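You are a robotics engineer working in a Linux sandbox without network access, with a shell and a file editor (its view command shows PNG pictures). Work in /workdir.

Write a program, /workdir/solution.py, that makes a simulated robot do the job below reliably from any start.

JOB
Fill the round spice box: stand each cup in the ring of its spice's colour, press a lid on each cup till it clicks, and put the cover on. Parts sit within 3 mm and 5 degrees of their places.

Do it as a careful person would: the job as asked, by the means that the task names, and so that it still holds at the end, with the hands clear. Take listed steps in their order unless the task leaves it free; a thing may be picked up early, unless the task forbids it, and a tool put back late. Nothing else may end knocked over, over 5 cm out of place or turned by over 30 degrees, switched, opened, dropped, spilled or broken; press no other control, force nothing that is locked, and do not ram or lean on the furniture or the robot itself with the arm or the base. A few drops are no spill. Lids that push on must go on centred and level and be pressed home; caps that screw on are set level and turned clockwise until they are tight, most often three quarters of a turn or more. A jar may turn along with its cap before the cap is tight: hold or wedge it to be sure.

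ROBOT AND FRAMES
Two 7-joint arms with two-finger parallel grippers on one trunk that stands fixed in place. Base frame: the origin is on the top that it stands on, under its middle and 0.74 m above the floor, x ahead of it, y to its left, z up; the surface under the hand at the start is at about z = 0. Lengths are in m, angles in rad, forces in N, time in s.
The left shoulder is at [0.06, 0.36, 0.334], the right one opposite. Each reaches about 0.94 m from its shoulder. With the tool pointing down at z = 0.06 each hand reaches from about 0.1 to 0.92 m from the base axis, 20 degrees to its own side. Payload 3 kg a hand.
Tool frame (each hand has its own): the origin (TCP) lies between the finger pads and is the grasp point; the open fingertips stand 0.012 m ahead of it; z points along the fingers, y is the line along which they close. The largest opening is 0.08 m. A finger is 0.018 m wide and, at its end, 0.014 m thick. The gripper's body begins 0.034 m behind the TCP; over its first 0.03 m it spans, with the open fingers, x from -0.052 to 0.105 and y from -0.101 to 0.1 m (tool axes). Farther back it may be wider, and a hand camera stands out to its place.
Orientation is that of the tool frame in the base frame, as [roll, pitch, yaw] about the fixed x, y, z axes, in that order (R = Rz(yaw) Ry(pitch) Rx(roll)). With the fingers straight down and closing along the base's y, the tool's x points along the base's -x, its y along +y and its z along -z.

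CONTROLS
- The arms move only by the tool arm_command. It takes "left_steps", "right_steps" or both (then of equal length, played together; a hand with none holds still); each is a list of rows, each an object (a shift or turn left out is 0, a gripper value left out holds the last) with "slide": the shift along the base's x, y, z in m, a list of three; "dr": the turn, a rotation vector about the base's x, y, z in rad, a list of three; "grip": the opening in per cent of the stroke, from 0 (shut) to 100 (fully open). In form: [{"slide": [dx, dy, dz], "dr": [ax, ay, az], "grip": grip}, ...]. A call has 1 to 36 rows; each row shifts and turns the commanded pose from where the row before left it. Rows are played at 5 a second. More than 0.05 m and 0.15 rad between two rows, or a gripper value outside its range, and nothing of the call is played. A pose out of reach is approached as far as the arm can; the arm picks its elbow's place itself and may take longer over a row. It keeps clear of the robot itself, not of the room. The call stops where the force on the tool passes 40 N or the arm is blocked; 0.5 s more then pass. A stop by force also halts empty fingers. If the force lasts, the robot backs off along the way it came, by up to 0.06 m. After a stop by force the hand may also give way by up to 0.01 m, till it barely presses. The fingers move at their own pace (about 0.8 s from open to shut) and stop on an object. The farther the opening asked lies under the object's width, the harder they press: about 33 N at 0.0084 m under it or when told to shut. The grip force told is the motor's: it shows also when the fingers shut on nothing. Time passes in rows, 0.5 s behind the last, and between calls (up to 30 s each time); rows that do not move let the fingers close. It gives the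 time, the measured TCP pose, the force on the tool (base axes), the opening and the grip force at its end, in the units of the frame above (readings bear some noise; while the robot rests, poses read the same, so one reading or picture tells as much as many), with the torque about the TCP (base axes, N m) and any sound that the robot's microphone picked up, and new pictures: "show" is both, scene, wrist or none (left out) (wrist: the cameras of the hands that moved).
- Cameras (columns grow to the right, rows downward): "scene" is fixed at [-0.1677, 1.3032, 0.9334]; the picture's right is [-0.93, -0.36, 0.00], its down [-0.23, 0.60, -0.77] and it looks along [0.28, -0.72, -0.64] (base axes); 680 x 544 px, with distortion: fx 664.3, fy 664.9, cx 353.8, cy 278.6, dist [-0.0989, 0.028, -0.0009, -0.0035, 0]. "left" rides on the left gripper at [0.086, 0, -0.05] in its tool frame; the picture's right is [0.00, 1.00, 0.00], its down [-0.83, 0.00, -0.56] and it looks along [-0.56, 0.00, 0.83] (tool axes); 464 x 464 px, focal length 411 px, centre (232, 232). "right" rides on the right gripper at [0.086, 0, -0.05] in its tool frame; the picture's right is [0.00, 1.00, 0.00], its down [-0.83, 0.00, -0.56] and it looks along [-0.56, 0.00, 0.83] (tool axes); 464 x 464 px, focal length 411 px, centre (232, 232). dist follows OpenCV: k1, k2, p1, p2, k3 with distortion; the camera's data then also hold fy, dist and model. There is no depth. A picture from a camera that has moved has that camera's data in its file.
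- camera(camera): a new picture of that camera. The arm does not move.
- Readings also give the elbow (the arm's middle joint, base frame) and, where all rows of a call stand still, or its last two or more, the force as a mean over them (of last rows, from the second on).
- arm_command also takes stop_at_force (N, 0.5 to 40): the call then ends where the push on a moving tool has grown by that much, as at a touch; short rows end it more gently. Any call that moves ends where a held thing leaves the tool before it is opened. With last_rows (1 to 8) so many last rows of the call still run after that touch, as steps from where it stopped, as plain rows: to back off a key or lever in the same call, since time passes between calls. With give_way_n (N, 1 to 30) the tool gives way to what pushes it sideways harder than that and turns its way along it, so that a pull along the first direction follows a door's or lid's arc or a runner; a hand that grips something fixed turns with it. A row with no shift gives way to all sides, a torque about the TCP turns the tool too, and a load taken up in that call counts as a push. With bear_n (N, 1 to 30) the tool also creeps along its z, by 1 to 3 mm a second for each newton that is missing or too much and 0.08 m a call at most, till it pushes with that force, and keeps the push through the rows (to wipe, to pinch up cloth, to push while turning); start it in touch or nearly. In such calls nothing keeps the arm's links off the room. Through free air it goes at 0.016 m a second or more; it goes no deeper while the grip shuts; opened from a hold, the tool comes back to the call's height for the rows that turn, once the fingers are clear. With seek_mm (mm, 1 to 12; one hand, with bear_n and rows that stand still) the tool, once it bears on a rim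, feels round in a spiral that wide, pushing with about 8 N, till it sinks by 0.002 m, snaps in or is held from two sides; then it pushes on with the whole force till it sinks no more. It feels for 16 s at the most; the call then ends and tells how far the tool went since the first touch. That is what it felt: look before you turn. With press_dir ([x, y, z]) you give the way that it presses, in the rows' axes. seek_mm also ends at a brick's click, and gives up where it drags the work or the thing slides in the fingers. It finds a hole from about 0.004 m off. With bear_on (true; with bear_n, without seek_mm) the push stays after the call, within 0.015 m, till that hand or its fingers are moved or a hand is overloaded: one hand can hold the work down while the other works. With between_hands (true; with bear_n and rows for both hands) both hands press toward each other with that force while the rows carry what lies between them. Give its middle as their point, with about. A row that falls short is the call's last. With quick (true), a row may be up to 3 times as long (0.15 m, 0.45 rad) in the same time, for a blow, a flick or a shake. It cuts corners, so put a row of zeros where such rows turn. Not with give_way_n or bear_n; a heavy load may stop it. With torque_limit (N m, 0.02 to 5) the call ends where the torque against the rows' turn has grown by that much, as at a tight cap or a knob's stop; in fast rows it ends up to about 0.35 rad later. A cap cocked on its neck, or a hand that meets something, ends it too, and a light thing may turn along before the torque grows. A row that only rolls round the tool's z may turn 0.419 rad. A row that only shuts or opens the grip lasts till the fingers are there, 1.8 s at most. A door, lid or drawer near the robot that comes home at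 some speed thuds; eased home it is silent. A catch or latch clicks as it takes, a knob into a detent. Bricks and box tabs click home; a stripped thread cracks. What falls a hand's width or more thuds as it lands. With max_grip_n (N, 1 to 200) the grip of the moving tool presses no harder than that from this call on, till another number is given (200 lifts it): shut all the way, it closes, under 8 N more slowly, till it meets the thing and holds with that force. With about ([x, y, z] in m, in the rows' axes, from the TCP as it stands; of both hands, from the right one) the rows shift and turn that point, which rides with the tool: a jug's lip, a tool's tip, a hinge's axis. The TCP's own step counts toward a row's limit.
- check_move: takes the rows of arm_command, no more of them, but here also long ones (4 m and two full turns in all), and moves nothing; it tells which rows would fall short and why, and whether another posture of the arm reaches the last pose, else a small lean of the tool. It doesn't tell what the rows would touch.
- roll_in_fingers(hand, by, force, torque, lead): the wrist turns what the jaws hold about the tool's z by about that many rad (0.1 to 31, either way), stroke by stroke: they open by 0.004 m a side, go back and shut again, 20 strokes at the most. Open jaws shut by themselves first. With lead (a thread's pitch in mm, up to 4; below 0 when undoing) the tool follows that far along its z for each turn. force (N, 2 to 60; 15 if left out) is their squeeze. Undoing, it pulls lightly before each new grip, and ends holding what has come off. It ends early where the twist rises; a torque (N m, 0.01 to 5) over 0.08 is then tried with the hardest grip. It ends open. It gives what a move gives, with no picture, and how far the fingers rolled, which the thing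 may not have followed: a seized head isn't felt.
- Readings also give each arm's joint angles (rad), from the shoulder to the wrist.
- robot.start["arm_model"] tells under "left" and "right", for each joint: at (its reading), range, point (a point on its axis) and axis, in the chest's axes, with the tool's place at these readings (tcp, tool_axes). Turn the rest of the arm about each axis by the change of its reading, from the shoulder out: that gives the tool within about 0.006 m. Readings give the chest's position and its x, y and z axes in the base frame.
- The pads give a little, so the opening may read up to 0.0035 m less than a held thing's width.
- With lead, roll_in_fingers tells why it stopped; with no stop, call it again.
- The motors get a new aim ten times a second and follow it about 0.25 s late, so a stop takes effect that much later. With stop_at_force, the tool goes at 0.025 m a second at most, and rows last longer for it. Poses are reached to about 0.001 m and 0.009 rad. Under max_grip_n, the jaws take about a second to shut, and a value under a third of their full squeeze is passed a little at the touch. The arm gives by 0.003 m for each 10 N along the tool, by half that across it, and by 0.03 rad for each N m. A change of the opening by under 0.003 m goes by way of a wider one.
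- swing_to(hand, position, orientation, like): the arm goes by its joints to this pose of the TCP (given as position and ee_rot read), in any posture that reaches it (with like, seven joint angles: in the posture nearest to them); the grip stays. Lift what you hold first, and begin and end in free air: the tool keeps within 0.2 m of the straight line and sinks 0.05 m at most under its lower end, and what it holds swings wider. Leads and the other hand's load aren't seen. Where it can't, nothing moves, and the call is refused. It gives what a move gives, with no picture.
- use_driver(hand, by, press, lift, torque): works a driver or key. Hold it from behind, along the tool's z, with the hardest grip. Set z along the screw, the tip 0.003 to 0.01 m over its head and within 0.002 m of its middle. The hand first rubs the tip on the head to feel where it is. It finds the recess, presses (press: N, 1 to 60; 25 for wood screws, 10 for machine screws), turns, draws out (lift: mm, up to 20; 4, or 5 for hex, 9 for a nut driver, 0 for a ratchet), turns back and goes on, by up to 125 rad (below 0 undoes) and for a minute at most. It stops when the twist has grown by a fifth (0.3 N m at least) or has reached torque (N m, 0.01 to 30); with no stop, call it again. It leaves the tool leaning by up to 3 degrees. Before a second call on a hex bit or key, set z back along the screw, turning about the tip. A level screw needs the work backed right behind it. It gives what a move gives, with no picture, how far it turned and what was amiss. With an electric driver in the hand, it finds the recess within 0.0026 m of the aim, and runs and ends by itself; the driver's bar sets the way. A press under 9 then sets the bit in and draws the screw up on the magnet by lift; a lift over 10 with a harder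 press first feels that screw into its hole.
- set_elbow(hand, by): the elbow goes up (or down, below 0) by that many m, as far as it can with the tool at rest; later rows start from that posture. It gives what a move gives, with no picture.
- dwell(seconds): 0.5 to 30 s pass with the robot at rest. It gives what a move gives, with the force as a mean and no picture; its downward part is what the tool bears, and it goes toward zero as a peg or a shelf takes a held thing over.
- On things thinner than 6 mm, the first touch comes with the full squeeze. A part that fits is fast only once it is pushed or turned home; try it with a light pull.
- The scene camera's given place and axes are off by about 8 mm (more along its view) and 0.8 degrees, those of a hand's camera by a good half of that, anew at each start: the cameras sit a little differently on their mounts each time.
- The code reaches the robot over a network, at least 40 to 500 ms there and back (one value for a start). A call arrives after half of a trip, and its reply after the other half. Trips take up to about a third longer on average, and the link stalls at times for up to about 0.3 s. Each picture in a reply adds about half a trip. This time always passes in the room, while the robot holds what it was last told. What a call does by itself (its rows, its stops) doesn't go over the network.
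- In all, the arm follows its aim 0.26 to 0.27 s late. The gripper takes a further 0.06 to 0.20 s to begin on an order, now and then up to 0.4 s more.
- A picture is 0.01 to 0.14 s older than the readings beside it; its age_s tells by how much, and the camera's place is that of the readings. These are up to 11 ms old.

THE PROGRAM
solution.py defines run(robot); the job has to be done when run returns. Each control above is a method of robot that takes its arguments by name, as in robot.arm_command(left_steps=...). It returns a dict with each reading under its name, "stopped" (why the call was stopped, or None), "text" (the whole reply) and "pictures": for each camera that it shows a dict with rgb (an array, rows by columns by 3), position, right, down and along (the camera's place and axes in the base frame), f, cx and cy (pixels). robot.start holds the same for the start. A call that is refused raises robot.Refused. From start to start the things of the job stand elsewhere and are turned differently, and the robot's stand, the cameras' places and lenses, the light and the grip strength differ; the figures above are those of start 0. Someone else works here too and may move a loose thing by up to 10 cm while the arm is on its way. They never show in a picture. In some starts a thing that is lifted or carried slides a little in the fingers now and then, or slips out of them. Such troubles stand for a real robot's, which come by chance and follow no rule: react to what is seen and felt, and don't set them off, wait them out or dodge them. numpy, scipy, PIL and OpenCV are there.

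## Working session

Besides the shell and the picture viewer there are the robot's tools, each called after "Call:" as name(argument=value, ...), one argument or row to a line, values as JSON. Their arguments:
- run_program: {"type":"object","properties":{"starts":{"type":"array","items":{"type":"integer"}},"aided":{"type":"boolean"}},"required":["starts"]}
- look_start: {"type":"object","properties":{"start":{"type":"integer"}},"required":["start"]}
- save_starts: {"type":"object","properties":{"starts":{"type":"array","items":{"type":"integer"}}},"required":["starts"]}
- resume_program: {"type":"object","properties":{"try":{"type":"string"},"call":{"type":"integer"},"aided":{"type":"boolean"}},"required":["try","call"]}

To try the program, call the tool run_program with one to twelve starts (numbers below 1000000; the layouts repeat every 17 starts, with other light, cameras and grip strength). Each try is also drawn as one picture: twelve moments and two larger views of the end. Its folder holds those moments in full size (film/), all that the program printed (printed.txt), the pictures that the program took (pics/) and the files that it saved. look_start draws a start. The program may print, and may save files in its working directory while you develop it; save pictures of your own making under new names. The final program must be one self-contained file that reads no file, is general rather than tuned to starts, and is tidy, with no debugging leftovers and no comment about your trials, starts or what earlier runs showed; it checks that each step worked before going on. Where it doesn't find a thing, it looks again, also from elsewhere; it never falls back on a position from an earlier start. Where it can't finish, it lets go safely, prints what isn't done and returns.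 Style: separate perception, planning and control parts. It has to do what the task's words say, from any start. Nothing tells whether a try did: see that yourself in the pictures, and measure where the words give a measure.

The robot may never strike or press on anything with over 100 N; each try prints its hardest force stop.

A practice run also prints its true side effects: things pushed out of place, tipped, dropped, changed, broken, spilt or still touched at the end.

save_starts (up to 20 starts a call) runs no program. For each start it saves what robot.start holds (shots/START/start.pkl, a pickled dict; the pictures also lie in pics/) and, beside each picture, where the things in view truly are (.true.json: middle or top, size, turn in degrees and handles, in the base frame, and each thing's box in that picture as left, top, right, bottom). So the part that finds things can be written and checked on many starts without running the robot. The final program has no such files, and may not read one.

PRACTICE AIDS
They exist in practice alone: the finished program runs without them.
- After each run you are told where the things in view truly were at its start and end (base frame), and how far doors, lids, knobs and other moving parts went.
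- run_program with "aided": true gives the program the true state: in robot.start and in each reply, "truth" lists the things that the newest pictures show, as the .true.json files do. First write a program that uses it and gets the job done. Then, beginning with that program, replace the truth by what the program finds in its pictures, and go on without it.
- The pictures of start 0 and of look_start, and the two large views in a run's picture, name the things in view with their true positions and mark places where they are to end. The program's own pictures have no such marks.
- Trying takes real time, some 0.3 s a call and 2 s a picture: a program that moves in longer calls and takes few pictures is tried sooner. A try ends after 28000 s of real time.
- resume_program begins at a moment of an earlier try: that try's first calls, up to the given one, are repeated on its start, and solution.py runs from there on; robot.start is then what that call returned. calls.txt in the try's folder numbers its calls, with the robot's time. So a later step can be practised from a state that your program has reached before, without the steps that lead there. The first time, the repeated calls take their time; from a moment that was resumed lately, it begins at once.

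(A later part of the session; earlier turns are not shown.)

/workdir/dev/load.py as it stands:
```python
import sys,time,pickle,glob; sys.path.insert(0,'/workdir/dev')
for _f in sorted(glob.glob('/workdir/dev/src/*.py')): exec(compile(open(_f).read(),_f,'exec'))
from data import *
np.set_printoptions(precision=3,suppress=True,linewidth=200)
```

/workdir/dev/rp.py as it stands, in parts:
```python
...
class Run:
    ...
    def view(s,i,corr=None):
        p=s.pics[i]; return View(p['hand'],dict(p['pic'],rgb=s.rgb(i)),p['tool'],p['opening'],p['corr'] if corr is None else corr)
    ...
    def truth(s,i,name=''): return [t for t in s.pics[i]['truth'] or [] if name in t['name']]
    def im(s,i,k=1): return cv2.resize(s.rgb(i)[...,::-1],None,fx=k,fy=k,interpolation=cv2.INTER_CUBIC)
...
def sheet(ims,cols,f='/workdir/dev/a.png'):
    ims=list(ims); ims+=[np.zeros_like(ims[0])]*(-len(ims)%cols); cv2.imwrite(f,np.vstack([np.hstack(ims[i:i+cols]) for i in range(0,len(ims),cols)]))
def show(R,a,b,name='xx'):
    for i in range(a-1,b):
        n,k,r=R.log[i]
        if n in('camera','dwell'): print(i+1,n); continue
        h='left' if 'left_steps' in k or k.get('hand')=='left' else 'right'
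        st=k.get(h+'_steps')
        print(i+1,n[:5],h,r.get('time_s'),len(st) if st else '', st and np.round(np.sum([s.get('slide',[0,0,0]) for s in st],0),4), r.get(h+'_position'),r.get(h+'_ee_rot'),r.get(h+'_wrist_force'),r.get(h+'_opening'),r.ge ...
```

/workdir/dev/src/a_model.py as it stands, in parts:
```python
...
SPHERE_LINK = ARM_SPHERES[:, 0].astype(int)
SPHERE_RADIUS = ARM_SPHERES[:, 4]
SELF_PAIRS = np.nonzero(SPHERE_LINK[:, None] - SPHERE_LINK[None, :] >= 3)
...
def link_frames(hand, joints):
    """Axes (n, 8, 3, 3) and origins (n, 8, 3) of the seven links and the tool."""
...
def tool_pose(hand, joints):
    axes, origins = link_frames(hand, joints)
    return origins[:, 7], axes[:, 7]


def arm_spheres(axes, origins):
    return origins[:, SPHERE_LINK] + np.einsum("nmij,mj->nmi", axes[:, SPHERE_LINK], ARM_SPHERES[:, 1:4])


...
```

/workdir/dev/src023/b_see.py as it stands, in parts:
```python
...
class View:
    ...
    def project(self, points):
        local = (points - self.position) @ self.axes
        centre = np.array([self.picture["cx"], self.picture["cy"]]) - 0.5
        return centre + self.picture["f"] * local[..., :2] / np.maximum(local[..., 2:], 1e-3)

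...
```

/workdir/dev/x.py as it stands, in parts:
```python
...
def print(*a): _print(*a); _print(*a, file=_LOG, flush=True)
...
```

```bash
cd /workdir; ls runs | awk -F_ '{print $1}' | sort | uniq -c | tr '\n' ' '; cat > dev/nat.py <<'E'
import glob,re,sys
n=0
for f in sorted(glob.glob('/workdir/runs/0*/notes.txt')):
    L=open(f).read().split('\n')
    if int(f.split('/')[-2][:3])<17: continue
    n+=1
    for i,l in enumerate(L):
        if 'left the fingers' in l and not any('INJECT' in x for x in L[max(0,i-3):i]):
            nxt=[x for x in L[i+1:i+14] if 'looked' in x or 'truth' in x or 'fallen?' in x or 'take' in x][:4]
            print(f.split('/')[-2],l,'|',re.sub(r'\s+',' ',L[i-1])[:60]); 
            for x in nxt:
                print('      ',re.sub(r'\s+',' ',x)[:130])
                if 'take' in x: break
print(n)
E
python3 dev/nat.py
```

```text
      1 002       1 003       1 004       8 005       8 006       1 007       1 008       1 009       1 010       1 011       1 012       1 013       1 014       1 015       1 016       2 017       4 018      12 019       2 020      10 021      12 022      12 023      10 024 019_start10 cardamom cup: it has left the fingers |  350.9 #185 p41 STOPPED swing_to stopped (left hand): the he
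        367.5 #194 p42 looked
        367.5 #194 p42 take cardamom cup(0.406,-0.260 t0.8) [right lean 0.15 yaw 0.13 at [0.406, -0.26, 0.0] c0.2 m0.32] [right lean 0.15
019_start11 cinnamon cup: it has left the fingers |  531.2 #296 p60 STOPPED arm_command stopped in row 7 (right 
        537.6 #301 p61 looked lid(0.466,-0.208 t4.8) cinnamon cup(0.552,-0.175 t0.8)
        537.6 #301 p61 take cinnamon cup(0.552,-0.175 t0.8) [right lean 0.00 yaw 0.26 at [0.552, -0.175, 0.0] c0.2 m0.76] [right lean 0.0
019_start11 lid: it has left the fingers |  928.6 #545 p104 STOPPED arm_command stopped in row 4 (left 
        946.2 #554 p105 looked lid(0.433,-0.064 t1.0)
        946.2 #554 p105 take lid(0.433,-0.064 t1.0) [right lean 0.00 yaw 2.62 at [0.433, -0.064, 0.0] c0.1 m0.61] [right lean 0.00 yaw 2.
019_start15 turmeric cup: it has left the fingers |  290.6 #156 p36 STOPPED arm_command stopped in row 7 (left h
        305.7 #164 p37 looked cardamom cup(0.255,-0.372 t3.8) lid(0.186,-0.219 t3.8) turmeric cup(0.307,-0.270 t0.9)
        305.7 #164 p37 take turmeric cup(0.307,-0.270 t0.9) [left lean 0.00 yaw 3.40 at [0.307, -0.27, 0.0] c0.1 m0.92] [left lean 0.00 y
019_start15 cover: it has left the fingers |  971.1 #566 p108 STOPPED arm_command stopped in row 7 (right
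        985.3 #574 p109 looked cover(0.400,0.225 t0.6)
        985.3 #574 p109 take cover(0.400,0.225 t0.6) [left lean 0.30 yaw 5.63 at [0.4, 0.225, 0.0] c0.4 m0.42] [left lean 0.30 yaw 5.77 a
019_start9 salt cup: it has left the fingers |  212.6 #106 p26 STOPPED arm_command stopped in row 7 (right 
        218.4 #110 p27 looked cardamom cup(0.274,0.069 t3.2) salt cup(0.211,0.004 t0.9)
        218.4 #110 p27 take salt cup(0.211,0.004 t0.9) [right lean -0.15 yaw 3.40 at [0.211, 0.004, 0.0] c0.1 m0.39] [right lean -0.15 ya
022_start1 chilli cup: it has left the fingers |  1028.4 #533 p108 STOPPED arm_command stopped in row 7 (righ
        1033.2 #537 p109 looked lid(0.452,-0.272 t13.3) chilli cup(0.378,-0.156 t0.8)
        1033.2 #537 p109 take chilli cup(0.378,-0.156 t0.8) [right lean 0.15 yaw 0.26 at [0.378, -0.156, 0.0] c0.2 m0.37] [right lean 0.1
022_start11 cinnamon cup: it has left the fingers |  510.6 #255 p59 HEARD thud
        523.0 #262 p60 looked
        523.0 #262 p60 take cinnamon cup(0.472,0.095 t0.6) [right lean 0.00 yaw 6.15 at [0.472, 0.095, 0.0] c0.2 m1.06] [right lean 0.00 
022_start11 cardamom cup: it has left the fingers |  1335.9 #651 p137 STOPPED arm_command stopped in row 7 (righ
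        1340.5 #655 p138 looked coriander cup(0.406,-0.105 t12.7) cardamom cup(0.421,-0.024 t0.8)
        1340.5 #655 p138 take cardamom cup(0.421,-0.024 t0.8) [right lean 0.00 yaw 1.83 at [0.421, -0.024, 0.0] c0.1 m0.65] [right lean 0
022_start13 turmeric cup: it has left the fingers |  370.4 #198 p41 STOPPED swing_to stopped (left hand): the he
        375.0 #202 p42 looked lid(0.377,0.164 t6.3) pepper cup(0.314,0.283 t4.0) chilli cup(0.530,0.290 t3.9) cardamom cup(0.282,0.206 t2
        375.0 #202 p42 take turmeric cup(0.432,0.268 t0.9) [left lean 0.30 yaw 5.89 at [0.432, 0.268, 0.0] c0.1 m0.49] [left lean 0.30 ya
022_start13 chilli cup: it has left the fingers |  643.7 #334 p70 closed 0.0479
        651.4 #340 p71 looked
        757.9 #399 p87 fallen? chilli cup(0.275,0.423 t0.4) [0.27 0.42 0.02] [-0.02 -0.01 -1. ] 0.37819017508500097
        803.5 #409 p90 fallen? chilli cup(0.527,0.742 t0.3) [0.55 0.74 0.03] [0.92 0.04 0.38] 0.3080832843777186
        803.5 #409 p90 truth [([0.275, 0.423, 0.024], 180)] box [0.33 0.46 0. ]
022_start13 chilli cup: it has left the fingers |  1081.4 #517 p112 HEARD thud
        1087.6 #522 p113 looked lid(0.377,0.165 t21.2) pepper cup(0.314,0.283 t14.3) cardamom cup(0.282,0.207 t9.5) salt cup(0.398,0.324 
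        1183.8 #581 p129 fallen? chilli cup(0.399,0.322 t0.4) [0.4 0.32 0.02] [-0.01 0. -1. ] 0.3593060257240943
        1222.1 #593 p133 fallen? chilli cup(0.399,0.323 t0.6) [0.4 0.32 0.02] [-0. -0. -1.] 0.5908436225046781
        1222.1 #593 p133 truth [([0.399, 0.323, 0.02], 180)] box [0.33 0.46 0. ]
022_start13 lid: it has left the fingers |  2226.8 #1077 p226 HEARD thud
        2239.1 #1084 p227 looked lid(0.196,0.153 t0.9)
        2239.1 #1084 p227 take lid(0.091,0.531 t22.5) [left lean 0.60 yaw 1.31 at [0.091, 0.531, 0.0] c0.9 m0.21] [left lean 0.60 yaw 1.0
022_start6 cardamom cup: it has left the fingers |  921.0 #406 p90 STOPPED arm_command stopped in row 7 (left h
        934.6 #413 p91 looked pepper cup(0.264,-0.255 t10.8) cardamom cup(0.335,-0.350 t0.8)
        934.6 #413 p91 take cardamom cup(0.335,-0.350 t0.8) [left lean -0.15 yaw 4.58 at [0.335, -0.35, 0.0] c0.1 m0.70] [left lean -0.15
022_start6 lid: it has left the fingers |  1766.3 #802 p163 STOPPED arm_command stopped in row 7 (righ
        1785.1 #811 p164 looked lid(0.160,0.006 t0.9)
        1785.1 #811 p164 take lid(0.160,0.006 t0.9) [left lean 0.00 yaw 5.63 at [0.16, 0.006, 0.0] c0.3 m0.28] [left lean 0.00 yaw 5.84 a
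022_start9 salt cup: it has left the fingers |  219.7 #107 p26 STOPPED arm_command stopped in row 7 (right 
        225.4 #111 p27 looked cardamom cup(0.274,0.069 t3.4) salt cup(0.218,-0.008 t0.9)
        225.4 #111 p27 take salt cup(0.218,-0.008 t0.9) [right lean 0.15 yaw 1.70 at [0.218, -0.008, 0.0] c0.1 m0.39] [right lean 0.15 ya
022_start9 cardamom cup: it has left the fingers |  738.0 #370 p79 STOPPED arm_command stopped in row 7 (right 
        751.6 #378 p80 looked lid(0.247,0.187 t10.4) cardamom cup(0.283,0.069 t0.7)
        751.6 #378 p80 take cardamom cup(0.283,0.069 t0.7) [right lean 0.00 yaw 1.44 at [0.283, 0.069, 0.0] c0.1 m0.62] [right lean 0.00 
023_start25 turmeric cup: it has left the fingers |  648.0 #348 p76 STOPPED swing_to stopped (left hand): the he
        662.2 #355 p77 looked
        662.2 #355 p77 take turmeric cup(0.277,-0.184 t0.9) [left lean 0.00 yaw 4.32 at [0.277, -0.184, 0.0] c0.2 m0.99] [left lean 0.00 
023_start25 turmeric cup: it has left the fingers |  695.4 #373 p80 STOPPED arm_command stopped in row 7 (left h
        707.7 #380 p81 looked cardamom cup(0.334,-0.304 t8.1) lid(0.168,-0.230 t8.7) turmeric cup(0.281,-0.191 t0.9)
        707.7 #380 p81 take turmeric cup(0.281,-0.191 t0.9) [left lean 0.00 yaw 4.32 at [0.281, -0.191, 0.0] c0.2 m1.02] [left lean 0.00 
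023_start25 turmeric cup: it has left the fingers |  740.2 #399 p84 STOPPED swing_to stopped (left hand): the he
        752.4 #405 p85 looked
        839.3 #457 p101 fallen? turmeric cup(0.327,-0.138 t0.6) [ 0.34 -0.12 0.03] [0.42 0.86 0.29] 0.5955468620556075
        839.3 #457 p101 truth [([0.335, -0.12, 0.032], 73)] box [ 0.33 -0.06 0. ]
        839.3 #457 p101 take turmeric cup(0.327,-0.138 t99.0) [right lean 0.45 yaw 1.18 at [0.336, -0.118, 0.004] c0.4 m0.52] [right lean
023_start27 lid: it has left the fingers |  2188.4 #1065 p223 STOPPED arm_command stopped in row 7 (rig
        2207.1 #1073 p224 looked lid(0.189,0.149 t0.9)
        2207.1 #1073 p224 take lid(0.189,0.149 t0.9) [right lean 0.00 yaw 6.15 at [0.189, 0.149, 0.0] c0.1 m0.57] [right lean 0.00 yaw 5.
023_start29 coriander cup: it has left the fingers |  873.1 #436 p99 STOPPED arm_command stopped in row 7 (right 
        878.1 #440 p100 looked cinnamon cup(0.392,-0.060 t12.9) coriander cup(0.307,-0.025 t0.5)
        878.1 #440 p100 take coriander cup(0.307,-0.025 t0.5) [right lean 0.00 yaw 0.39 at [0.307, -0.025, 0.0] c0.1 m0.40] [right lean 0
023_start29 lid: it has left the fingers |  1200.9 #613 p135 STOPPED arm_command stopped in row 3 (righ
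        1217.8 #621 p136 looked
        1308.3 #675 p152 fallen? lid(0.303,0.178 t0.5) [0.31 0.18 0.04] [ 0.74 -0.39 0.55] 0.5403303937184653
        1308.3 #675 p152 truth [([0.343, 0.152, 0.043], 0), ([0.307, 0.176, 0.037], 58)] box [0.34 0.15 0. ]
        1308.3 #675 p152 take lid(0.303,0.178 t99.0) [right lean 0.15 yaw 1.18 at [0.297, 0.182, 0.048] c0.6 m1.11] [right lean 0.00 yaw 
023_start29 lid: it has left the fingers |  1360.2 #687 p152 STOPPED arm_command stopped in row 4 (righ
        1376.4 #695 p153 looked
        1467.5 #750 p169 fallen? lid(0.305,0.185 t0.5) [0.31 0.18 0.03] [ 0.9 -0. 0.44] 0.48963331677845107
        1467.5 #750 p169 truth [([0.342, 0.152, 0.043], 0), ([0.31, 0.185, 0.033], 64)] box [0.34 0.15 0. ]
        1467.5 #750 p169 take lid(0.305,0.185 t99.0) [right lean 0.00 yaw 1.70 at [0.3, 0.185, 0.046] c0.6 m1.00] [right lean 0.00 yaw 5.
023_start29 lid: it has left the fingers |  1520.2 #761 p169 STOPPED arm_command stopped in row 4 (righ
        1535.4 #769 p170 looked
        1627.0 #824 p186 fallen? lid(0.303,0.184 t0.5) [0.31 0.18 0.03] [0.86 0.07 0.5 ] 0.48130544060814556
        1627.0 #824 p186 truth [([0.34, 0.151, 0.043], 0), ([0.307, 0.184, 0.034], 61)] box [0.34 0.15 0. ]
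        1627.0 #824 p186 take lid(0.303,0.184 t99.0) [right lean 0.60 yaw 6.15 at [0.308, 0.184, 0.036] c1.2 m0.97] [right lean -0.44 yaw
023_start29 lid: it has left the fingers |  1834.7 #907 p203 STOPPED arm_command stopped in row 4 (righ
        1849.4 #914 p204 looked
        1934.3 #968 p220 fallen? lid(0.299,0.193 t0.5) [0.3 0.2 0.04] [0.71 0.43 0.55] 0.5211680125841903
        1934.3 #968 p220 truth [([0.339, 0.151, 0.043], 0), ([0.302, 0.195, 0.037], 56)] box [0.34 0.15 0. ]
        1934.3 #968 p220 take lid(0.299,0.193 t99.0) [right lean 0.00 yaw 1.96 at [0.292, 0.189, 0.048] c0.5 m1.00] [right lean 0.00 yaw 
023_start29 lid: it has left the fingers |  1986.9 #979 p220 STOPPED arm_command stopped in row 4 (righ
        2003.1 #987 p221 looked
        2090.5 #1041 p237 fallen? lid(0.297,0.190 t0.5) [0.3 0.19 0.04] [0.73 0.43 0.53] 0.518651664901583
        2090.5 #1041 p237 truth [([0.337, 0.15, 0.043], 0), ([0.301, 0.192, 0.037], 58)] box [0.34 0.15 0. ]
        2090.5 #1041 p237 take lid(0.297,0.190 t99.0) [right lean 0.00 yaw 1.96 at [0.291, 0.186, 0.048] c0.5 m1.01] [right lean 0.00 yaw
023_start31 turmeric cup: it has left the fingers |  584.2 #316 p67 closed 0.0471
        602.5 #325 p68 looked turmeric cup(0.206,-0.198 t0.9)
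        602.5 #325 p68 take turmeric cup(0.206,-0.198 t0.9) [left lean -0.15 yaw 5.89 at [0.206, -0.198, 0.0] c0.6 m0.88] [left lean -0.1
024_start25 lid: it has left the fingers |  959.5 #531 p110 STOPPED arm_command stopped in row 7 (right
        964.2 #535 p111 looked lid(0.318,-0.433 t0.8)
        964.2 #535 p111 take lid(0.128,-0.086 t5.6) [left lean 0.00 yaw 3.27 at [0.128, -0.086, 0.0] c0.3 m0.58] [left lean 0.00 yaw 3.67
024_start27 lid: it has left the fingers |  743.6 #354 p78 STOPPED arm_command stopped in row 7 (right 
        759.3 #361 p79 looked lid(0.505,0.110 t1.0)
        759.3 #361 p79 take lid(0.209,0.384 t7.8) [right lean 0.75 yaw 5.76 at [0.209, 0.384, 0.0] c0.7 m0.51] [right lean 0.75 yaw 5.24 
024_start31 cinnamon cup: it has left the fingers |  393.0 #198 p41 STOPPED arm_command stopped in row 7 (right 
        409.1 #206 p42 looked lid(0.382,0.032 t6.2) cardamom cup(0.533,-0.046 t2.1) cinnamon cup(0.506,0.036 t0.7)
        460.2 #243 p53 take cinnamon cup(0.504,0.035 t3.6) [right lean 0.00 yaw 1.05 at [0.504, 0.035, 0.0] c0.2 m1.01] [right lean 0.00 
024_start31 lid: it has left the fingers |  6905.0 #2945 p701 HEARD thud
        6923.0 #2953 p702 looked
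        7025.9 #3012 p718 fallen? lid(0.350,0.193 t0.3) [0.35 0.19 0.04] [ 0.01 -0.06 1. ] 0.3046322160669891
        7071.2 #3022 p721 fallen? lid(0.552,0.043 t0.5) [0.55 0.04 0.01] [ 0. -0. -1.] 0.4932955061870492
        7131.1 #3037 p725 fallen? lid(0.350,-0.295 t0.4) [ 0.36 -0.29 0.03] [ 1. -0. -0.1] 0.3959757866024862
024_start32 cardamom cup: it has left the fingers |  568.0 #289 p63 STOPPED arm_command stopped in row 3 (left h
        585.3 #297 p64 looked lid(0.186,-0.220 t8.9) cardamom cup(0.336,-0.257 t0.8)
        585.3 #297 p64 take cardamom cup(0.336,-0.257 t0.8) [left lean 0.00 yaw 4.71 at [0.336, -0.257, 0.0] c0.1 m0.92] [left lean 0.00 
024_start32 lid: it has left the fingers |  857.8 #452 p92 STOPPED arm_command stopped in row 7 (left h
        876.6 #461 p93 looked lid(0.187,-0.222 t0.9)
        876.6 #461 p93 take lid(0.380,-0.464 t7.8) [right lean 0.15 yaw 0.65 at [0.38, -0.464, 0.0] c0.5 m0.24] [right lean 0.15 yaw 6.83
024_start34 coriander cup: it has left the fingers |  353.0 #194 p42 STOPPED arm_command stopped in row 7 (right 
        357.6 #198 p43 looked lid(0.300,0.071 t5.4) coriander cup(0.317,-0.026 t0.6)
        405.4 #235 p54 take coriander cup(0.320,-0.024 t2.8) [right lean 0.15 yaw 2.23 at [0.32, -0.024, 0.0] c0.1 m0.46] [right lean 0.1
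58
```

```bash
cd /workdir/dev; python3 - <<'E'
exec(open('/workdir/dev/rp.py').read())
R=Run('024_start25/')
show(R,717,724,'lid')
ims=[]
for i in (129,147,148,149):
    v=R.view(i); u=v.project(np.array([0.507,-0.071,0.006])); im=R.im(i,4); x,y=(u*4).astype(int); x=np.clip(x,200,1650); y=np.clip(y,200,1650)
    ims.append(im[y-200:y+200,x-200:x+200])
R=Run('024_start27/')
for i in (109,127,128,129):
    v=R.view(i); u=v.project(np.array([0.233,-0.1,0.006])); im=R.im(i,4); x,y=(u*4).astype(int); x=np.clip(x,200,1650); y=np.clip(y,200,1650)
    ims.append(im[y-200:y+200,x-200:x+200])
sheet(ims,4)
E
```

```text
717 swing right 1382.5  None [0.3811, 0.1117, 0.1707] [-2.822, 0.354, -1.482] [-0.7, 0.6, 0.3] 0.0801 [0.974, 0.236, -0.052, 2.433, -0.356, 0.002, -0.321]   []
718 swing right 1384.7  None [0.4842, -0.0833, 0.0918] [3.141, 0.448, -2.615] [-0.4, -0.8, 0.1] 0.0801 [0.688, 0.353, -0.103, 2.606, -0.014, -0.264, 0.087]   [([0.392, -0.028, 0.043], 0), ([0.507, -0.071, 0.006], 180), ([0.337, -0.06, 0.043], 0)]
719 arm_c right 1386.5 1 [0 0 0] [0.4846, -0.0842, 0.0915] [3.141, 0.448, -2.615] [-0.3, -0.5, -0.2] 0.064 [0.682, 0.353, -0.101, 2.608, -0.017, -0.264, 0.087]   [([0.392, -0.028, 0.043], 0), ([0.507, -0.071, 0.006], 180), ([0.337, -0.06, 0.043], 0)]
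720 arm_c right 1388.9 4 [ 0.016  0.009 -0.037] [0.5004, -0.0746, 0.0545] [3.141, 0.452, -2.621] [-0.2, -0.3, 0.7] 0.064 [0.668, 0.499, -0.086, 2.513, -0.016, -0.321, 0.098]   [([0.392, -0.028, 0.043], 0), ([0.507, -0.071, 0.006], 180)]
721 arm_c right 1390.7 3 [ 0.004  0.002 -0.034] [0.5032, -0.0727, 0.0326] [3.141, 0.45, -2.62] [0.3, -0.4, 0.7] 0.064 [0.66, 0.572, -0.079, 2.475, -0.016, -0.356, 0.099] stopped in row 3 (right hand): the force on the tool changed by as muc  [([0.392, -0.028, 0.043], 0), ([0.507, -0.071, 0.006], 180)]
722 arm_c right 1394.5 7 [-0.02  -0.011  0.075] [0.4832, -0.085, 0.1066] [-3.141, 0.454, -2.622] [-0.6, 0.3, -0.1] 0.064 [0.705, 0.302, -0.117, 2.627, 0.005, -0.236, 0.075]   [([0.392, -0.028, 0.043], 0), ([0.507, -0.071, 0.006], 180)]
723 swing right 1397.2  None [0.3456, 0.0474, 0.3172] [-2.962, 0.031, -1.71] [0.2, -0.6, 0.3] 0.064 [0.829, -0.183, 0.166, 2.346, -0.157, 0.876, -0.342]   []
724 swing right 1399.2  None [0.5156, -0.0623, 0.3129] [3.14, -0.493, -2.359] [0.6, -0.3, -0.7] 0.064 [0.553, 0.316, 0.065, 1.653, -0.094, 1.662, -0.147]   []
```

View /workdir/dev/a.png

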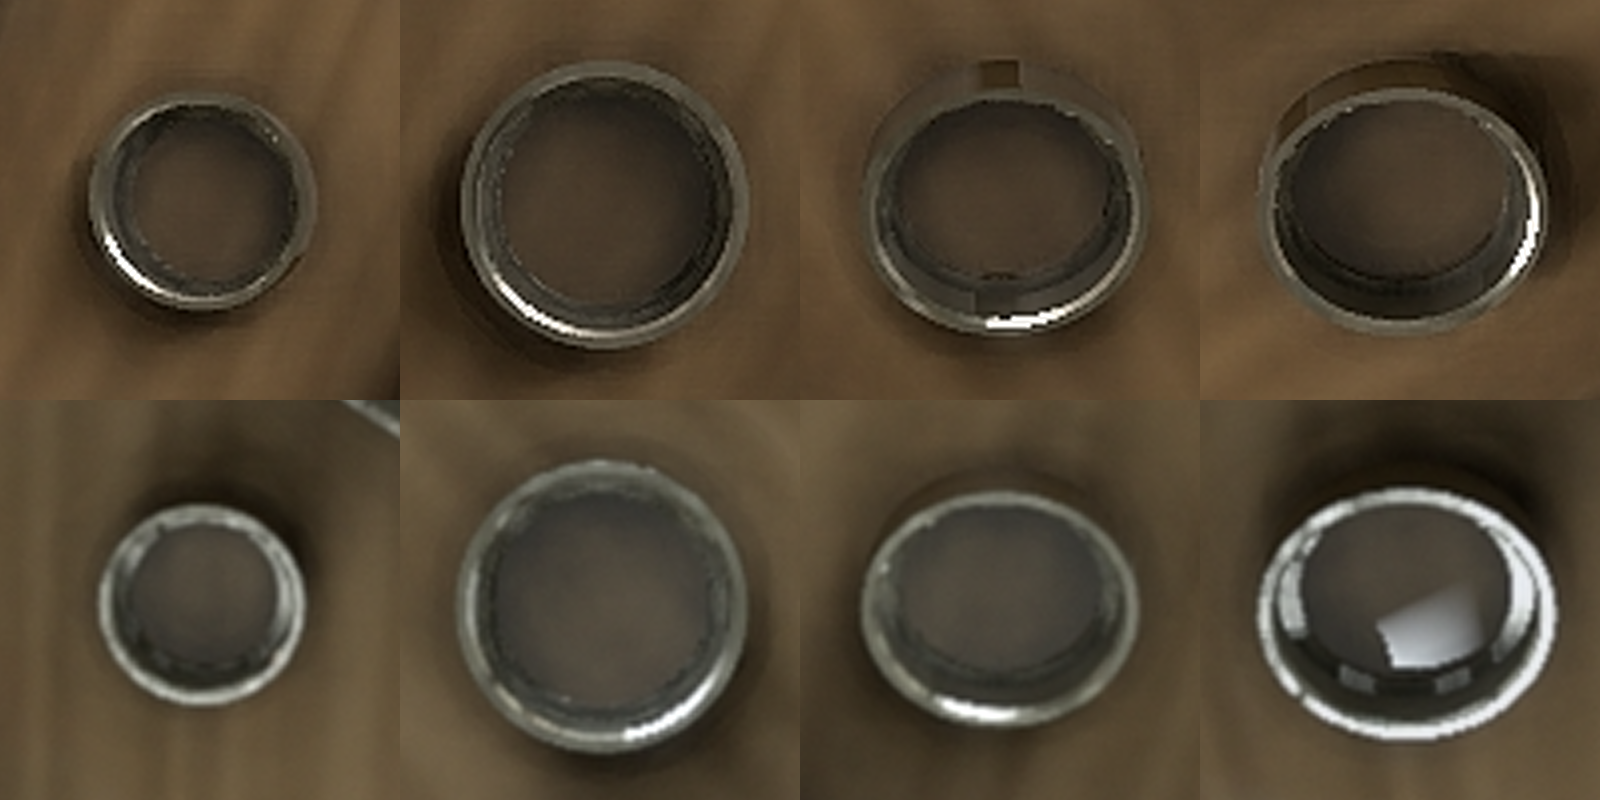

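```bash
cd /workdir; grep -n -B3 -A22 "SHIFT cup" runs/024_start35/notes.txt | cut -c1-200 | head -60; grep -n "INJECT\|SHIFT\|moved\|isn't\|didn't" runs/024_start35/notes.txt | head -20| cut -c1-150
```

```text
20-   278.7 #128 p31 place fix(0.5151,-0.1697 s0.73 v1.00) [0. 0. 0.]
21-   281.8 #130 p31 at grasp [ 0.51 -0.32 -0.01]
22-   283.5 #131 p31 closed 0.0473
23:   285.8 #132 p31 SHIFT cup 1 [-0.06  0.05  0.  ]
24:SHIFT cup
25-   296.8 #138 p31 INJECT cup 1 moving
26-INJECT cup 1 moving
27-cinnamon cup: it has left the fingers
28-   312.0 #146 p32 looked
29-   378.3 #188 p44 new spots [ 0.38 -0.03  0.  ]
30-   425.8 #203 p48 fallen? cinnamon cup(0.332,0.012 t0.5) [0.33 0.01 0.02] [ 0.03 -0.07  1.  ] 0.5000031864388195
31-   486.2 #218 p52 fallen? cinnamon cup(0.335,0.006 t0.5) [0.33 0.01 0.02] [-0.04  0.07  1.  ] 0.4927328615791015
32-   486.2 #218 p52 truth [([0.325, 0.166, 0.02], 0)] box [0.28 0.06 0.  ]
33-   486.2 #218 p52 take cinnamon cup(0.332,0.012 t99.0) [right lean 0.00 yaw 2.36 at [0.333, 0.01, 0.002] c0.6 m0.53] [right lean 0.07 yaw 1.44 at [0.38, -0.1, 0.0] c0.1 m0.42]
34-   525.8 #223 p52 at grasp [-0.59  0.07  0.06]
35-   527.6 #224 p52 closed 0.047
36-   533.2 #228 p53 held [ 3.06  0.   -2.46] -0.072 0.56
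37-cinnamon cup: the spot for it isn't free
38-   540.2 #231 p54 held [0. 0. 0.] 0.0 0.64
39-cinnamon cup: the box has been moved
40-   576.7 #248 p57 held [0. 0. 0.] 0.0 0.69
41-   576.7 #248 p57 seat fix(0.3357,0.0725 s0.72 v0.73) [0.09 0.09 0.  ]
42-   576.7 #248 p57 box [-0.11 -0.06  0.  ]
43-   581.4 #249 p57 entry [ 0.02 -0.12 16.53]
44-   584.8 #250 p57 pushed [0.92 0.08 0.63] 0 [-0.4  0.   0.4] True
45-   591.6 #254 p58 seated fix(0.3364,0.0727 s0.58 v0.84) [0.81 0.27 0.  ] 0
46-   591.6 #254 p58 take turmeric cup(0.234,-0.376 t6.7) [left lean 0.75 yaw 0.79 at [0.234, -0.376, 0.0] c0.4 m0.57] [left lean 0.75 yaw 4.19 at [0.44, -0.16, 0.0] c0.1 m0.73]
5:   197.6 #87 p23 REFUSED swing_to it found no way there; nothing moved {'hand': 'right', 'position': [0.17472764974629384, -0.6291305676564097, 0.71
23:   285.8 #132 p31 SHIFT cup 1 [-0.06  0.05  0.  ]
24:SHIFT cup
25:   296.8 #138 p31 INJECT cup 1 moving
26:INJECT cup 1 moving
37:cinnamon cup: the spot for it isn't free
39:cinnamon cup: the box has been moved
112:coriander cup: it isn't where it was seen
132:  1070.1 #506 p108 INJECT lid 0 moving
133:INJECT lid 0 moving
161:lid: it didn't go home
173:lid: it didn't go home
207:  1593.2 #728 p149 SHIFT lid 3 [-0.06 -0.02  0.  ]
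208:SHIFT lid
210:lid: the box has been moved
214:lid: the box or the hold isn't as planned
275:lid: it didn't go home
287:lid: it didn't go home
307:lid: it didn't go home
319:lid: it didn't go home
```

```bash
cd /workdir; grep -n -B12 -A14 -m1 "no way on" runs/024_start30/notes.txt | cut -c1-220; echo; grep -n "truth\|INJECT\|SHIFT\|^[a-z]" runs/024_start34/notes.txt | cut -c1-170 | head -40
```

```text
64-   599.3 #298 p62 REFUSED swing_to it found no way there; nothing moved {'hand': 'left', 'position': [0.37781499610394176, 0.6375329927840946, 0.12144457719498597], 'like': [0.4069424887790988, 0.1223573920699336, -1.
65-   599.3 #298 p62 REFUSED swing_to it found no way there; nothing moved {'hand': 'left', 'position': [0.38729678486998337, 0.47894597544171513, 0.12189500902224809], 'like': [-1.0139349806168316, -0.10669820805993281,
66-   599.3 #298 p62 REFUSED swing_to it found no way there; nothing moved {'hand': 'left', 'position': [0.3651933795142973, 0.6274309121699256, 0.12254190771596721], 'like': [0.6693293358863361, 0.0836170981675449, -1.3
67-   599.3 #298 p62 REFUSED swing_to it found no way there; nothing moved {'hand': 'left', 'position': [0.4619984439203448, 0.3616837041141084, 0.12514131722656155], 'like': [0.39622685614425884, -0.0039141838054155415,
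68-   599.3 #298 p62 REFUSED swing_to it found no way there; nothing moved {'hand': 'left', 'position': [0.3943760003972078, 0.3963437134970837, 0.1261025329596468], 'like': [0.19938993395059496, -0.11679076044222092, -0
69-   599.3 #298 p62 REFUSED swing_to it found no way there; nothing moved {'hand': 'left', 'position': [0.3518684931480688, 0.15530432276893041, 0.11796885193096543], 'like': [0.465450578820521, -0.031399204146878884, 0
70-   599.3 #298 p62 REFUSED swing_to it found no way there; nothing moved {'hand': 'left', 'position': [0.36953368247635504, 0.19184379269427113, 0.1539575174157593], 'like': [0.47990114749444135, -0.24545074895599056, 
71-   599.3 #298 p62 REFUSED swing_to it found no way there; nothing moved {'hand': 'left', 'position': [0.43248726827233347, 0.25770775650635663, 0.12174783971955538], 'like': [0.5999854084422995, 0.03010464340665454, -
72-   599.3 #298 p62 REFUSED swing_to it found no way there; nothing moved {'hand': 'left', 'position': [0.4550609460519018, 0.20122272708070355, 0.13002604541413584], 'like': [0.37778126987936295, 0.03179097578733105, 0
73-   599.3 #298 p62 REFUSED swing_to it found no way there; nothing moved {'hand': 'left', 'position': [0.34782124080256127, 0.17466603987832818, 0.1275174217551205], 'like': [0.6004092900660118, -0.15722357914069224, 0
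74-   599.3 #298 p62 REFUSED swing_to it found no way there; nothing moved {'hand': 'left', 'position': [0.3709659424182439, 0.28341606943741754, 0.12318603841101067], 'like': [0.008297994822925675, -0.18780554645649905,
75-   599.3 #298 p62 REFUSED swing_to it found no way there; nothing moved {'hand': 'left', 'position': [0.3030699599265599, 0.1606570443251054, 0.1254998768639219], 'like': [0.27934227192214156, -0.2431791800641031, 0.5
76:coriander cup: there is no way on with it
77-   599.3 #298 p62 REFUSED swing_to it found no way there; nothing moved {'hand': 'left', 'position': [0.3724558819974554, 0.5207572316550518, 0.12156902481515106], 'like': [0.7298936640938878, -0.09363496471205528, -0
78-   599.3 #298 p62 REFUSED swing_to it found no way there; nothing moved {'hand': 'left', 'position': [0.3464142993127952, 0.1752753725815804, 0.12143469604270984], 'like': [-1.0421021558351249, 0.07231421018911258, 1.
79-   599.3 #298 p62 REFUSED swing_to it found no way there; nothing moved {'hand': 'left', 'position': [0.39393997015306215, 0.5918399592267385, 0.12276346060810178], 'like': [0.7892648235030311, 0.09314219110969252, -1
80-   599.3 #298 p62 REFUSED swing_to it found no way there; nothing moved {'hand': 'left', 'position': [0.45516408765436456, 0.18341082398295658, 0.12065924028334848], 'like': [0.4909717831205894, 0.08242857937008127, 0
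81-   599.3 #298 p62 REFUSED swing_to it found no way there; nothing moved {'hand': 'left', 'position': [0.3320364019487537, 0.143807515127811, 0.14621953202679047], 'like': [0.597288997582679, -0.15874069879493574, -0.0
82-   599.3 #298 p62 REFUSED swing_to it found no way there; nothing moved {'hand': 'left', 'position': [0.3280535964721977, 0.14582905627466392, 0.11837469075703283], 'like': [0.25698359648112945, -0.11074381510142403, 
83-   599.3 #298 p62 REFUSED swing_to it found no way there; nothing moved {'hand': 'left', 'position': [0.297280508930133, 0.11028513865225975, 0.15953338423518193], 'like': [0.8788237070937862, -0.2748132643551233, 0.1
84-   599.3 #298 p62 REFUSED swing_to it found no way there; nothing moved {'hand': 'left', 'position': [0.4427175178162205, 0.35572922787596395, 0.14720301020034054], 'like': [0.01101503664815262, -0.12964634611848125, 
85-   599.3 #298 p62 REFUSED swing_to it found no way there; nothing moved {'hand': 'left', 'position': [0.38604248581854705, 0.22234470827900796, 0.15799171951363097], 'like': [0.010738978206005334, -0.28163701055826673
86-   599.3 #298 p62 REFUSED swing_to it found no way there; nothing moved {'hand': 'left', 'position': [0.3517949722114255, 0.05266931706093239, 0.1217348566423708], 'like': [0.49560458241489935, 0.05643336357633887, 0.
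87-coriander cup: there is no way on with it
88-   599.3 #298 p62 REFUSED swing_to it found no way there; nothing moved {'hand': 'left', 'position': [0.4246579814795167, 0.32843755825500726, 0.12143356523441773], 'like': [0.8296889399155198, 0.0037391402975549886, 
89-   599.3 #298 p62 REFUSED swing_to it found no way there; nothing moved {'hand': 'left', 'position': [0.4267573302393727, 0.47047144566079224, 0.12390746228568106], 'like': [-1.1657539437608404, 0.0014765822416980268,
90-   599.3 #298 p62 REFUSED swing_to it found no way there; nothing moved {'hand': 'left', 'position': [0.2877728717136369, 0.6970843809885771, 0.12450011660823812], 'like': [0.22775882160808242, 0.07463650002095605, -1

10:   204.8 #106 p26 SHIFT cup 0 [0.03 0.04 0.  ]
11:SHIFT cup
15:salt cup: the box or the hold isn't as planned
55:coriander cup: it has left the fingers
75:   499.5 #286 p62 INJECT cup 4 moving
76:INJECT cup 4 moving
77:cinnamon cup: it has left the fingers
81:   593.4 #343 p78 truth [([0.415, 0.444, 0.024], 90)] box [0.34 0.34 0.  ]
130:   843.2 #470 p98 SHIFT lid 0 [ 0.05 -0.04  0.  ]
131:SHIFT lid
135:lid: the box or the hold isn't as planned
233:  1319.8 #743 p141 INJECT lid 6 moving
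234:INJECT lid 6 moving
235:lid: it has left the fingers
240:  1466.8 #819 p161 truth [([0.281, 0.372, 0.043], 0), ([0.336, 0.34, 0.043], 0), ([0.336, 0.277, 0.043], 0), ([0.391, 0.309, 0.043], 0), ([0.259, 0.327, 0.03], 79), (
256:lid: the box or the hold isn't as planned
279:cover: the box or the hold isn't as planned
288:  1747.4 #957 p182 truth [([0.316, 0.311, 0.054], 0)] box [0.32 0.31 0.  ]
290:real 3269 cpu 522
```

```bash
cd /workdir; sed -n '54,63p' runs/024_start30/notes.txt | cut -c1-260; grep -m1 "#298 p62 REFUSED" runs/024_start30/notes.txt; grep -v REFUSED runs/024_start30/notes.txt | sed -n '68,82p' | cut -c1-200; echo; sed -n '240,257p' runs/024_start34/notes.txt | cut -c1-300; cd dev; python3 - <<'E'
exec(open('/workdir/dev/rp.py').read())
R=Run('024_start30/'); show(R,293,301,'coriander')
R=Run('024_start34/'); show(R,820,832,'xx')
E
```

```text
INJECT cup 3 still
coriander cup: it has left the fingers
   441.7 #227 p46 looked
   490.7 #268 p58 new spots
   553.0 #290 p62 fallen? coriander cup(0.390,0.493 t0.5) [0.38 0.49 0.03] [-0.27 -0.34  0.9 ] 0.5057104611175269
   553.0 #290 p62 truth [([0.385, 0.486, 0.032], 26)] box [0.33 0.45 0.  ]
   553.0 #290 p62 take coriander cup(0.390,0.493 t99.0) [left lean -0.30 yaw 0.79 at [0.383, 0.484, 0.01] c1.1 m0.43] [left lean 0.15 yaw 5.24 at [0.5, 0.18, 0.0] c0.1 m0.67]
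   595.4 #296 p62 at grasp [-0.07 -0.16  0.29]
   597.2 #297 p62 closed 0.047
   599.3 #298 p62 REFUSED swing_to it found no way there; nothing moved {'hand': 'left', 'position': [0.4045960224265813, 0.310611967683224, 0.1738640126853895], 'like': [0.07089781832614961, -0.34815330009534257, 0.19642718712810717, 2.995293827967619, 0.9831
   599.3 #298 p62 REFUSED swing_to it found no way there; nothing moved {'hand': 'left', 'position': [0.4045960224265813, 0.310611967683224, 0.1738640126853895], 'like': [0.07089781832614961, -0.34815330009534257, 0.19642718712810717, 2.995293827967619, 0.9831957095516672, 0.2482510413253876, 0.046777260653761935], 'orientation': [-2.776179388746119, 0.07219902953814739, -2.416505531884905]} [-0.016, 0.066, 0.01, 2.688, 2.239, -0.272, -1.501] [-1.408, -0.644, -0.031, 2.353, -0.017, 1.419, -0.178]
coriander cup: there is no way on with it
coriander cup: there is no way on with it
putting it aside: there is no way on with it
putting it aside: there is no way on with it
putting it aside: there is no way on with it
   770.8 #302 p62 take cinnamon cup(0.431,0.035 t7.5) [left lean 0.15 yaw 4.45 at [0.431, 0.035, 0.0] c0.1 m0.69] [left lean 0.15 yaw 7.58 at [0.33, 0.517, 0.004] c1.5 m0.26]
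   782.2 #307 p63 place fix(0.4312,0.0336 s0.61 v1.00) [ 0.54 -1.54  0.  ]
   786.4 #310 p64 place fix(0.4311,0.0336 s0.65 v1.00) [-0.15  0.    0.  ]
   789.9 #313 p65 place fix(0.4311,0.0328 s0.59 v0.92) [-0.18 -0.8   0.  ]
   791.4 #314 p65 at grasp [0.36 0.44 0.49]
   793.4 #315 p65 closed 0.0469
   795.5 #316 p65 SHIFT cup 4 [ 0.06 -0.01  0.  ]
SHIFT cup
   822.4 #322 p66 held [0. 0. 0.] 0.0 0.73
cinnamon cup: the box has been moved

  1466.8 #819 p161 truth [([0.281, 0.372, 0.043], 0), ([0.336, 0.34, 0.043], 0), ([0.336, 0.277, 0.043], 0), ([0.391, 0.309, 0.043], 0), ([0.259, 0.327, 0.03], 79), ([0.391, 0.372, 0.043], 0), ([0.335, 0.404, 0.043], 0)] box [0.34 0.34 0.  ]
  1466.8 #819 p161 take  lid(0.263,0.323 t99.0) [right lean 0.00 yaw 0.65 at [0.262, 0.324, 0.045] c1.8 m0.71] [right lean 0.00 yaw 0.13 at [0.2, 0.2, 0.0] c0.1 m0.33]
  1505.1 #823 p161 REFUSED swing_to it found no way there; nothing moved {'hand': 'right', 'position': [0.2621737184233289, 0.32393406893255666, 0.13458748544343488], 'like': [0.6884303516361729, 0.9292324449415039, 0.8011009470105726, 1.4679059886789574, -0.722594593455228, 1.0551164437472194, 0.99
  1505.1 #823 p161 take  lid(0.263,0.323 t99.0) [right lean 0.00 yaw 0.65 at [0.262, 0.324, 0.045] c2.0 m0.50] [right lean 0.00 yaw 0.26 at [0.2, 0.2, 0.0] c0.2 m0.40]
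  1515.2 #828 p161 at grasp [ 0.46  0.17 -0.59]
  1516.4 #829 p161 closed 0.0115
  1549.1 #847 p163 looked  lid(0.193,0.191 t1.0)
  1549.1 #847 p163 take  lid(0.193,0.191 t1.0) [right lean 0.00 yaw 1.57 at [0.193, 0.191, 0.0] c0.1 m0.93] [right lean 0.00 yaw 8.91 at [0.282, 0.309, 0.037] c1.3 m0.76]
  1567.9 #855 p164 place fix(0.1931,0.1901 s0.75 v1.00) [ 0.57 -0.73  0.  ]
  1571.8 #858 p165 place fix(0.1934,0.1897 s0.79 v1.00) [ 0.27 -0.33  0.  ]
  1575.1 #861 p166 place fix(0.1933,0.1896 s0.79 v1.00) [ 0.11 -0.44  0.  ]
  1577.7 #863 p166 at grasp [-0.28  0.5   0.3 ]
  1579.4 #864 p166 closed 0.0491
  1586.4 #870 p167 held [0. 0. 0.] 0.0 0.7
  1586.4 #870 p167 seat fix(0.2623,0.2764 s0.68 v0.92) [0.  0.1 0. ]
  1586.4 #870 p167 box [-19.4  -32.35   0.  ]
lid: the box or the hold isn't as planned
  1593.1 #874 p168 held [0. 0. 0.] 0.0 0.72
293 arm_c left 589.9 1 [0 0 0] [0.3708, 0.4713, 0.1236] [3.142, 0.302, -2.356] [-1.1, -0.3, 0.3] 0.0608 [0.164, 0.072, -0.178, 2.677, 2.288, -0.262, -1.553]   [([0.385, 0.486, 0.032], 26)]
294 arm_c left 592.1 4 [ 0.008  0.009 -0.037] [0.3787, 0.4805, 0.0868] [-3.14, 0.298, -2.355] [-1.0, 0.3, 0.4] 0.0608 [0.623, 0.237, -0.614, 2.693, 2.093, -0.093, -1.281]   [([0.385, 0.486, 0.032], 26)]
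295 arm_c left 594.2 3 [ 0.003  0.002 -0.034] [0.3815, 0.4819, 0.0522] [-3.14, 0.3, -2.356] [0.0, -0.6, -1.0] 0.0608 [0.726, 0.424, -0.71, 2.648, 2.224, 0.054, -1.346]   [([0.385, 0.486, 0.032], 26)]
296 arm_c left 595.4 3 [-0.     0.    -0.004] [0.3813, 0.4821, 0.0488] [-3.141, 0.3, -2.356] [1.1, -0.3, -0.6] 0.0608 [0.73, 0.442, -0.712, 2.644, 2.234, 0.068, -1.349]   [([0.385, 0.486, 0.032], 26)]
297 arm_c left 597.2 1 [0 0 0] [0.3812, 0.4821, 0.0488] [-3.14, 0.299, -2.356] [0.4, 0.0, 0.3] 0.047 [0.73, 0.44, -0.712, 2.644, 2.232, 0.068, -1.349]   [([0.385, 0.486, 0.032], 26)]
298 arm_c left 599.3 7 [-0.011 -0.011  0.075] [0.3705, 0.4716, 0.1241] [3.14, 0.302, -2.358] [-0.7, 0.1, -0.4] 0.047 [-0.016, 0.066, 0.01, 2.688, 2.239, -0.272, -1.501]   [([0.374, 0.476, 0.107], 26)]
299 arm_c left 762.9 36 [ 0.     0.    -0.054] [0.3707, 0.471, 0.0692] [3.14, 0.302, -2.358] [0.0, 0.5, -0.1] 0.047 [-0.056, 0.188, -0.019, 3.007, 0.606, -0.342, 0.11]   [([0.374, 0.475, 0.052], 26)]
300 arm_c left 765.3 26 [ 0.     0.    -0.039] [0.3712, 0.4719, 0.0596] [3.14, 0.302, -2.358] [0.0, -1.1, 0.1] 0.047 [-0.101, 0.237, 0.003, 2.998, 0.536, -0.38, 0.159] stopped in row 9 (left hand): the force on the tool changed by as much  [([0.375, 0.476, 0.043], 26)]
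301 arm_c left 766.5 1 [0 0 0] [0.3703, 0.4716, 0.0596] [3.14, 0.302, -2.358] [0.2, -0.8, -0.6] 0.0526 [-0.103, 0.237, 0.005, 3.002, 0.534, -0.384, 0.162]   [([0.384, 0.484, 0.024], 0)]
820 swing right 1499.5  None [0.6502, -0.4918, 0.4649] [2.472, 0.039, 1.288] [-0.3, 1.1, -0.1] 0.0801 [-0.668, -0.199, 0.438, 2.185, 0.019, 0.469, 1.616]   []
821 swing right 1502.0  None [0.5433, -0.1969, 0.9588] [1.462, -0.024, 1.724] [0.8, -0.3, -0.1] 0.0801 [-0.36, -0.414, 0.494, 1.616, 0.145, 0.208, 1.649]   []
822 swing right 1503.2  None [0.64, -0.0657, 0.7586] [1.885, -0.014, 1.962] [-0.5, -0.7, -0.9] 0.0801 [-0.274, -0.166, 0.684, 1.698, 0.077, 0.318, 1.614]   []
823 swing right 1505.1  None [0.4765, 0.1101, 0.1492] [3.117, 0.019, -3.072] [-0.9, -0.1, 0.9] 0.0801 [0.208, 0.578, 0.682, 1.922, -0.501, 0.785, 1.094]   []
824 swing right 1507.6  None [0.2628, 0.3234, 0.1336] [3.142, -0.003, -2.489] [0.6, 0.4, 0.1] 0.0801 [0.538, 1.115, 1.084, 1.442, -1.014, 1.204, 1.107]   []
825 arm_c right 1509.8 1 [0 0 0] [0.2616, 0.3243, 0.1347] [3.14, -0.003, -2.489] [0.2, 0.3, -0.2] 0.0264 [0.541, 1.114, 1.084, 1.44, -1.012, 1.204, 1.107]   []
826 arm_c right 1511.8 4 [ 0.001 -0.    -0.037] [0.2632, 0.3225, 0.0973] [-3.14, 0.0, -2.485] [0.0, 0.2, 0.3] 0.0264 [0.559, 1.152, 1.035, 1.443, -1.038, 1.148, 1.112]   []
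827 arm_c right 1513.8 3 [-0.001  0.001 -0.034] [0.2612, 0.3256, 0.0645] [-3.14, 0.0, -2.485] [-0.1, 0.3, 0.1] 0.0264 [0.585, 1.211, 1.009, 1.41, -1.079, 1.121, 1.119]   []
828 arm_c right 1515.2 4 [ 0.001 -0.002 -0.005] [0.2626, 0.3241, 0.059] [-3.14, 0.002, -2.485] [-0.3, 0.2, -0.3] 0.0264 [0.583, 1.216, 1.002, 1.415, -1.082, 1.112, 1.121]   []
829 arm_c right 1516.4 1 [0 0 0] [0.263, 0.3245, 0.0594] [3.135, 0.004, -2.48] [1.7, 4.1, 0.5] 0.0115 [0.576, 1.216, 1.005, 1.421, -1.084, 1.101, 1.114]   []
830 arm_c right 1518.4 7 [ 0.    -0.     0.075] [0.2619, 0.3225, 0.1336] [3.14, 0.004, -2.484] [0.4, 1.0, -9.3] 0.0109 [0.532, 1.114, 1.087, 1.454, -1.023, 1.196, 1.108]   []
831 swing right 1520.5  None [0.2992, 0.1638, 0.1312] [2.721, -0.054, -2.974] [0.7, -0.9, -0.2] 0.0107 [-0.124, 0.878, 1.133, 2.234, -1.101, 0.44, 1.592]   []
832 swing right 1522.0  None [0.2123, 0.1686, 0.1308] [2.677, -0.066, -2.899] [0.0, -1.0, 0.1] 0.0106 [0.178, 0.572, 0.937, 2.407, -0.641, 0.113, 1.367]   []
```

```bash
cd /workdir/dev; python3 - <<'E'
exec(open('/workdir/dev/rp.py').read())
import re,collections,ast
C=collections.Counter(); J={}
for f in sorted(glob.glob('/workdir/runs/02*/notes.txt')+glob.glob('/workdir/runs/019*/notes.txt')):
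    for l in open(f):
        if 'REFUSED swing' in l:
            k=(f.split('/')[-2],l.split()[1]); C[k]+=1
            m=re.findall(r'\[[^\]]*\]',l); h='left' if "'left'" in l else 'right'
            if len(m)>=5: J[k]=(h,np.array(eval(m[-2 if h=='left' else -1])))
print(len(C),collections.Counter(C.values()))
def own(h,q):
    s=arm_spheres(*link_frames(h,q)); a,b=SELF_PAIRS; d=(np.linalg.norm(s[:,a]-s[:,b],axis=2)-SPHERE_RADIUS[a]-SPHERE_RADIUS[b])[0]; i=d.argmin(); return round(d[i],4),SPHERE_LINK[a[i]],SPHERE_LINK[b[i]]
for k,c in C.items():
    if c>=3 and k in J: print(k,c,J[k],own(*J[k]),tool_pose(*J[k])[0].round(3))
print(own('left',np.array([0.164, 0.072, -0.178, 2.677, 2.288, -0.262, -1.553])))
E
```

```text
22 Counter({1: 19, 2: 1, 31: 1, 104: 1})
('023_start24', '#827') 31 ('left', array([-1.785,  0.113,  1.044,  2.827, -2.356, -0.485,  0.614])) (np.float64(0.0301), np.int64(6), np.int64(1)) [[0.3   0.387 0.139]]
('024_start30', '#298') 104 ('left', array([-0.016,  0.066,  0.01 ,  2.688,  2.239, -0.272, -1.501])) (np.float64(0.0495), np.int64(7), np.int64(4)) [[0.37  0.472 0.124]]
(np.float64(0.0511), np.int64(7), np.int64(4))
```

```bash
cd /workdir/dev; cat > u1.py <<'E'
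exec(open('/workdir/dev/rp.py').read())
# collect views of upside-down lids and upright lids
S=[]
for d in ('024_start25/','024_start27/','024_start31/'):
    R=Run(d); seen=set()
    for i,p in enumerate(R.pics):
        for t in R.truth(i,'lid'):
            if t['tilt']>175 and t['centre'][2]<0.008:
                c=np.array(t['centre']); dist=np.linalg.norm(p['pic']['position']-c)
                key=(tuple(c.round(2)),tuple(np.round(p['pic']['position'],2)))
                if key in seen: continue
                seen.add(key); S.append((d,i,c,dist,p))
pickle.dump(S,open('upside.pkl','wb'))
print(len(S)); print(np.histogram([s[3] for s in S],bins=[0,.12,.2,.32,.45,.7,2])[0])
E
python3 u1.py
```

```text
386
[  3  17  82  67 146  71]
```

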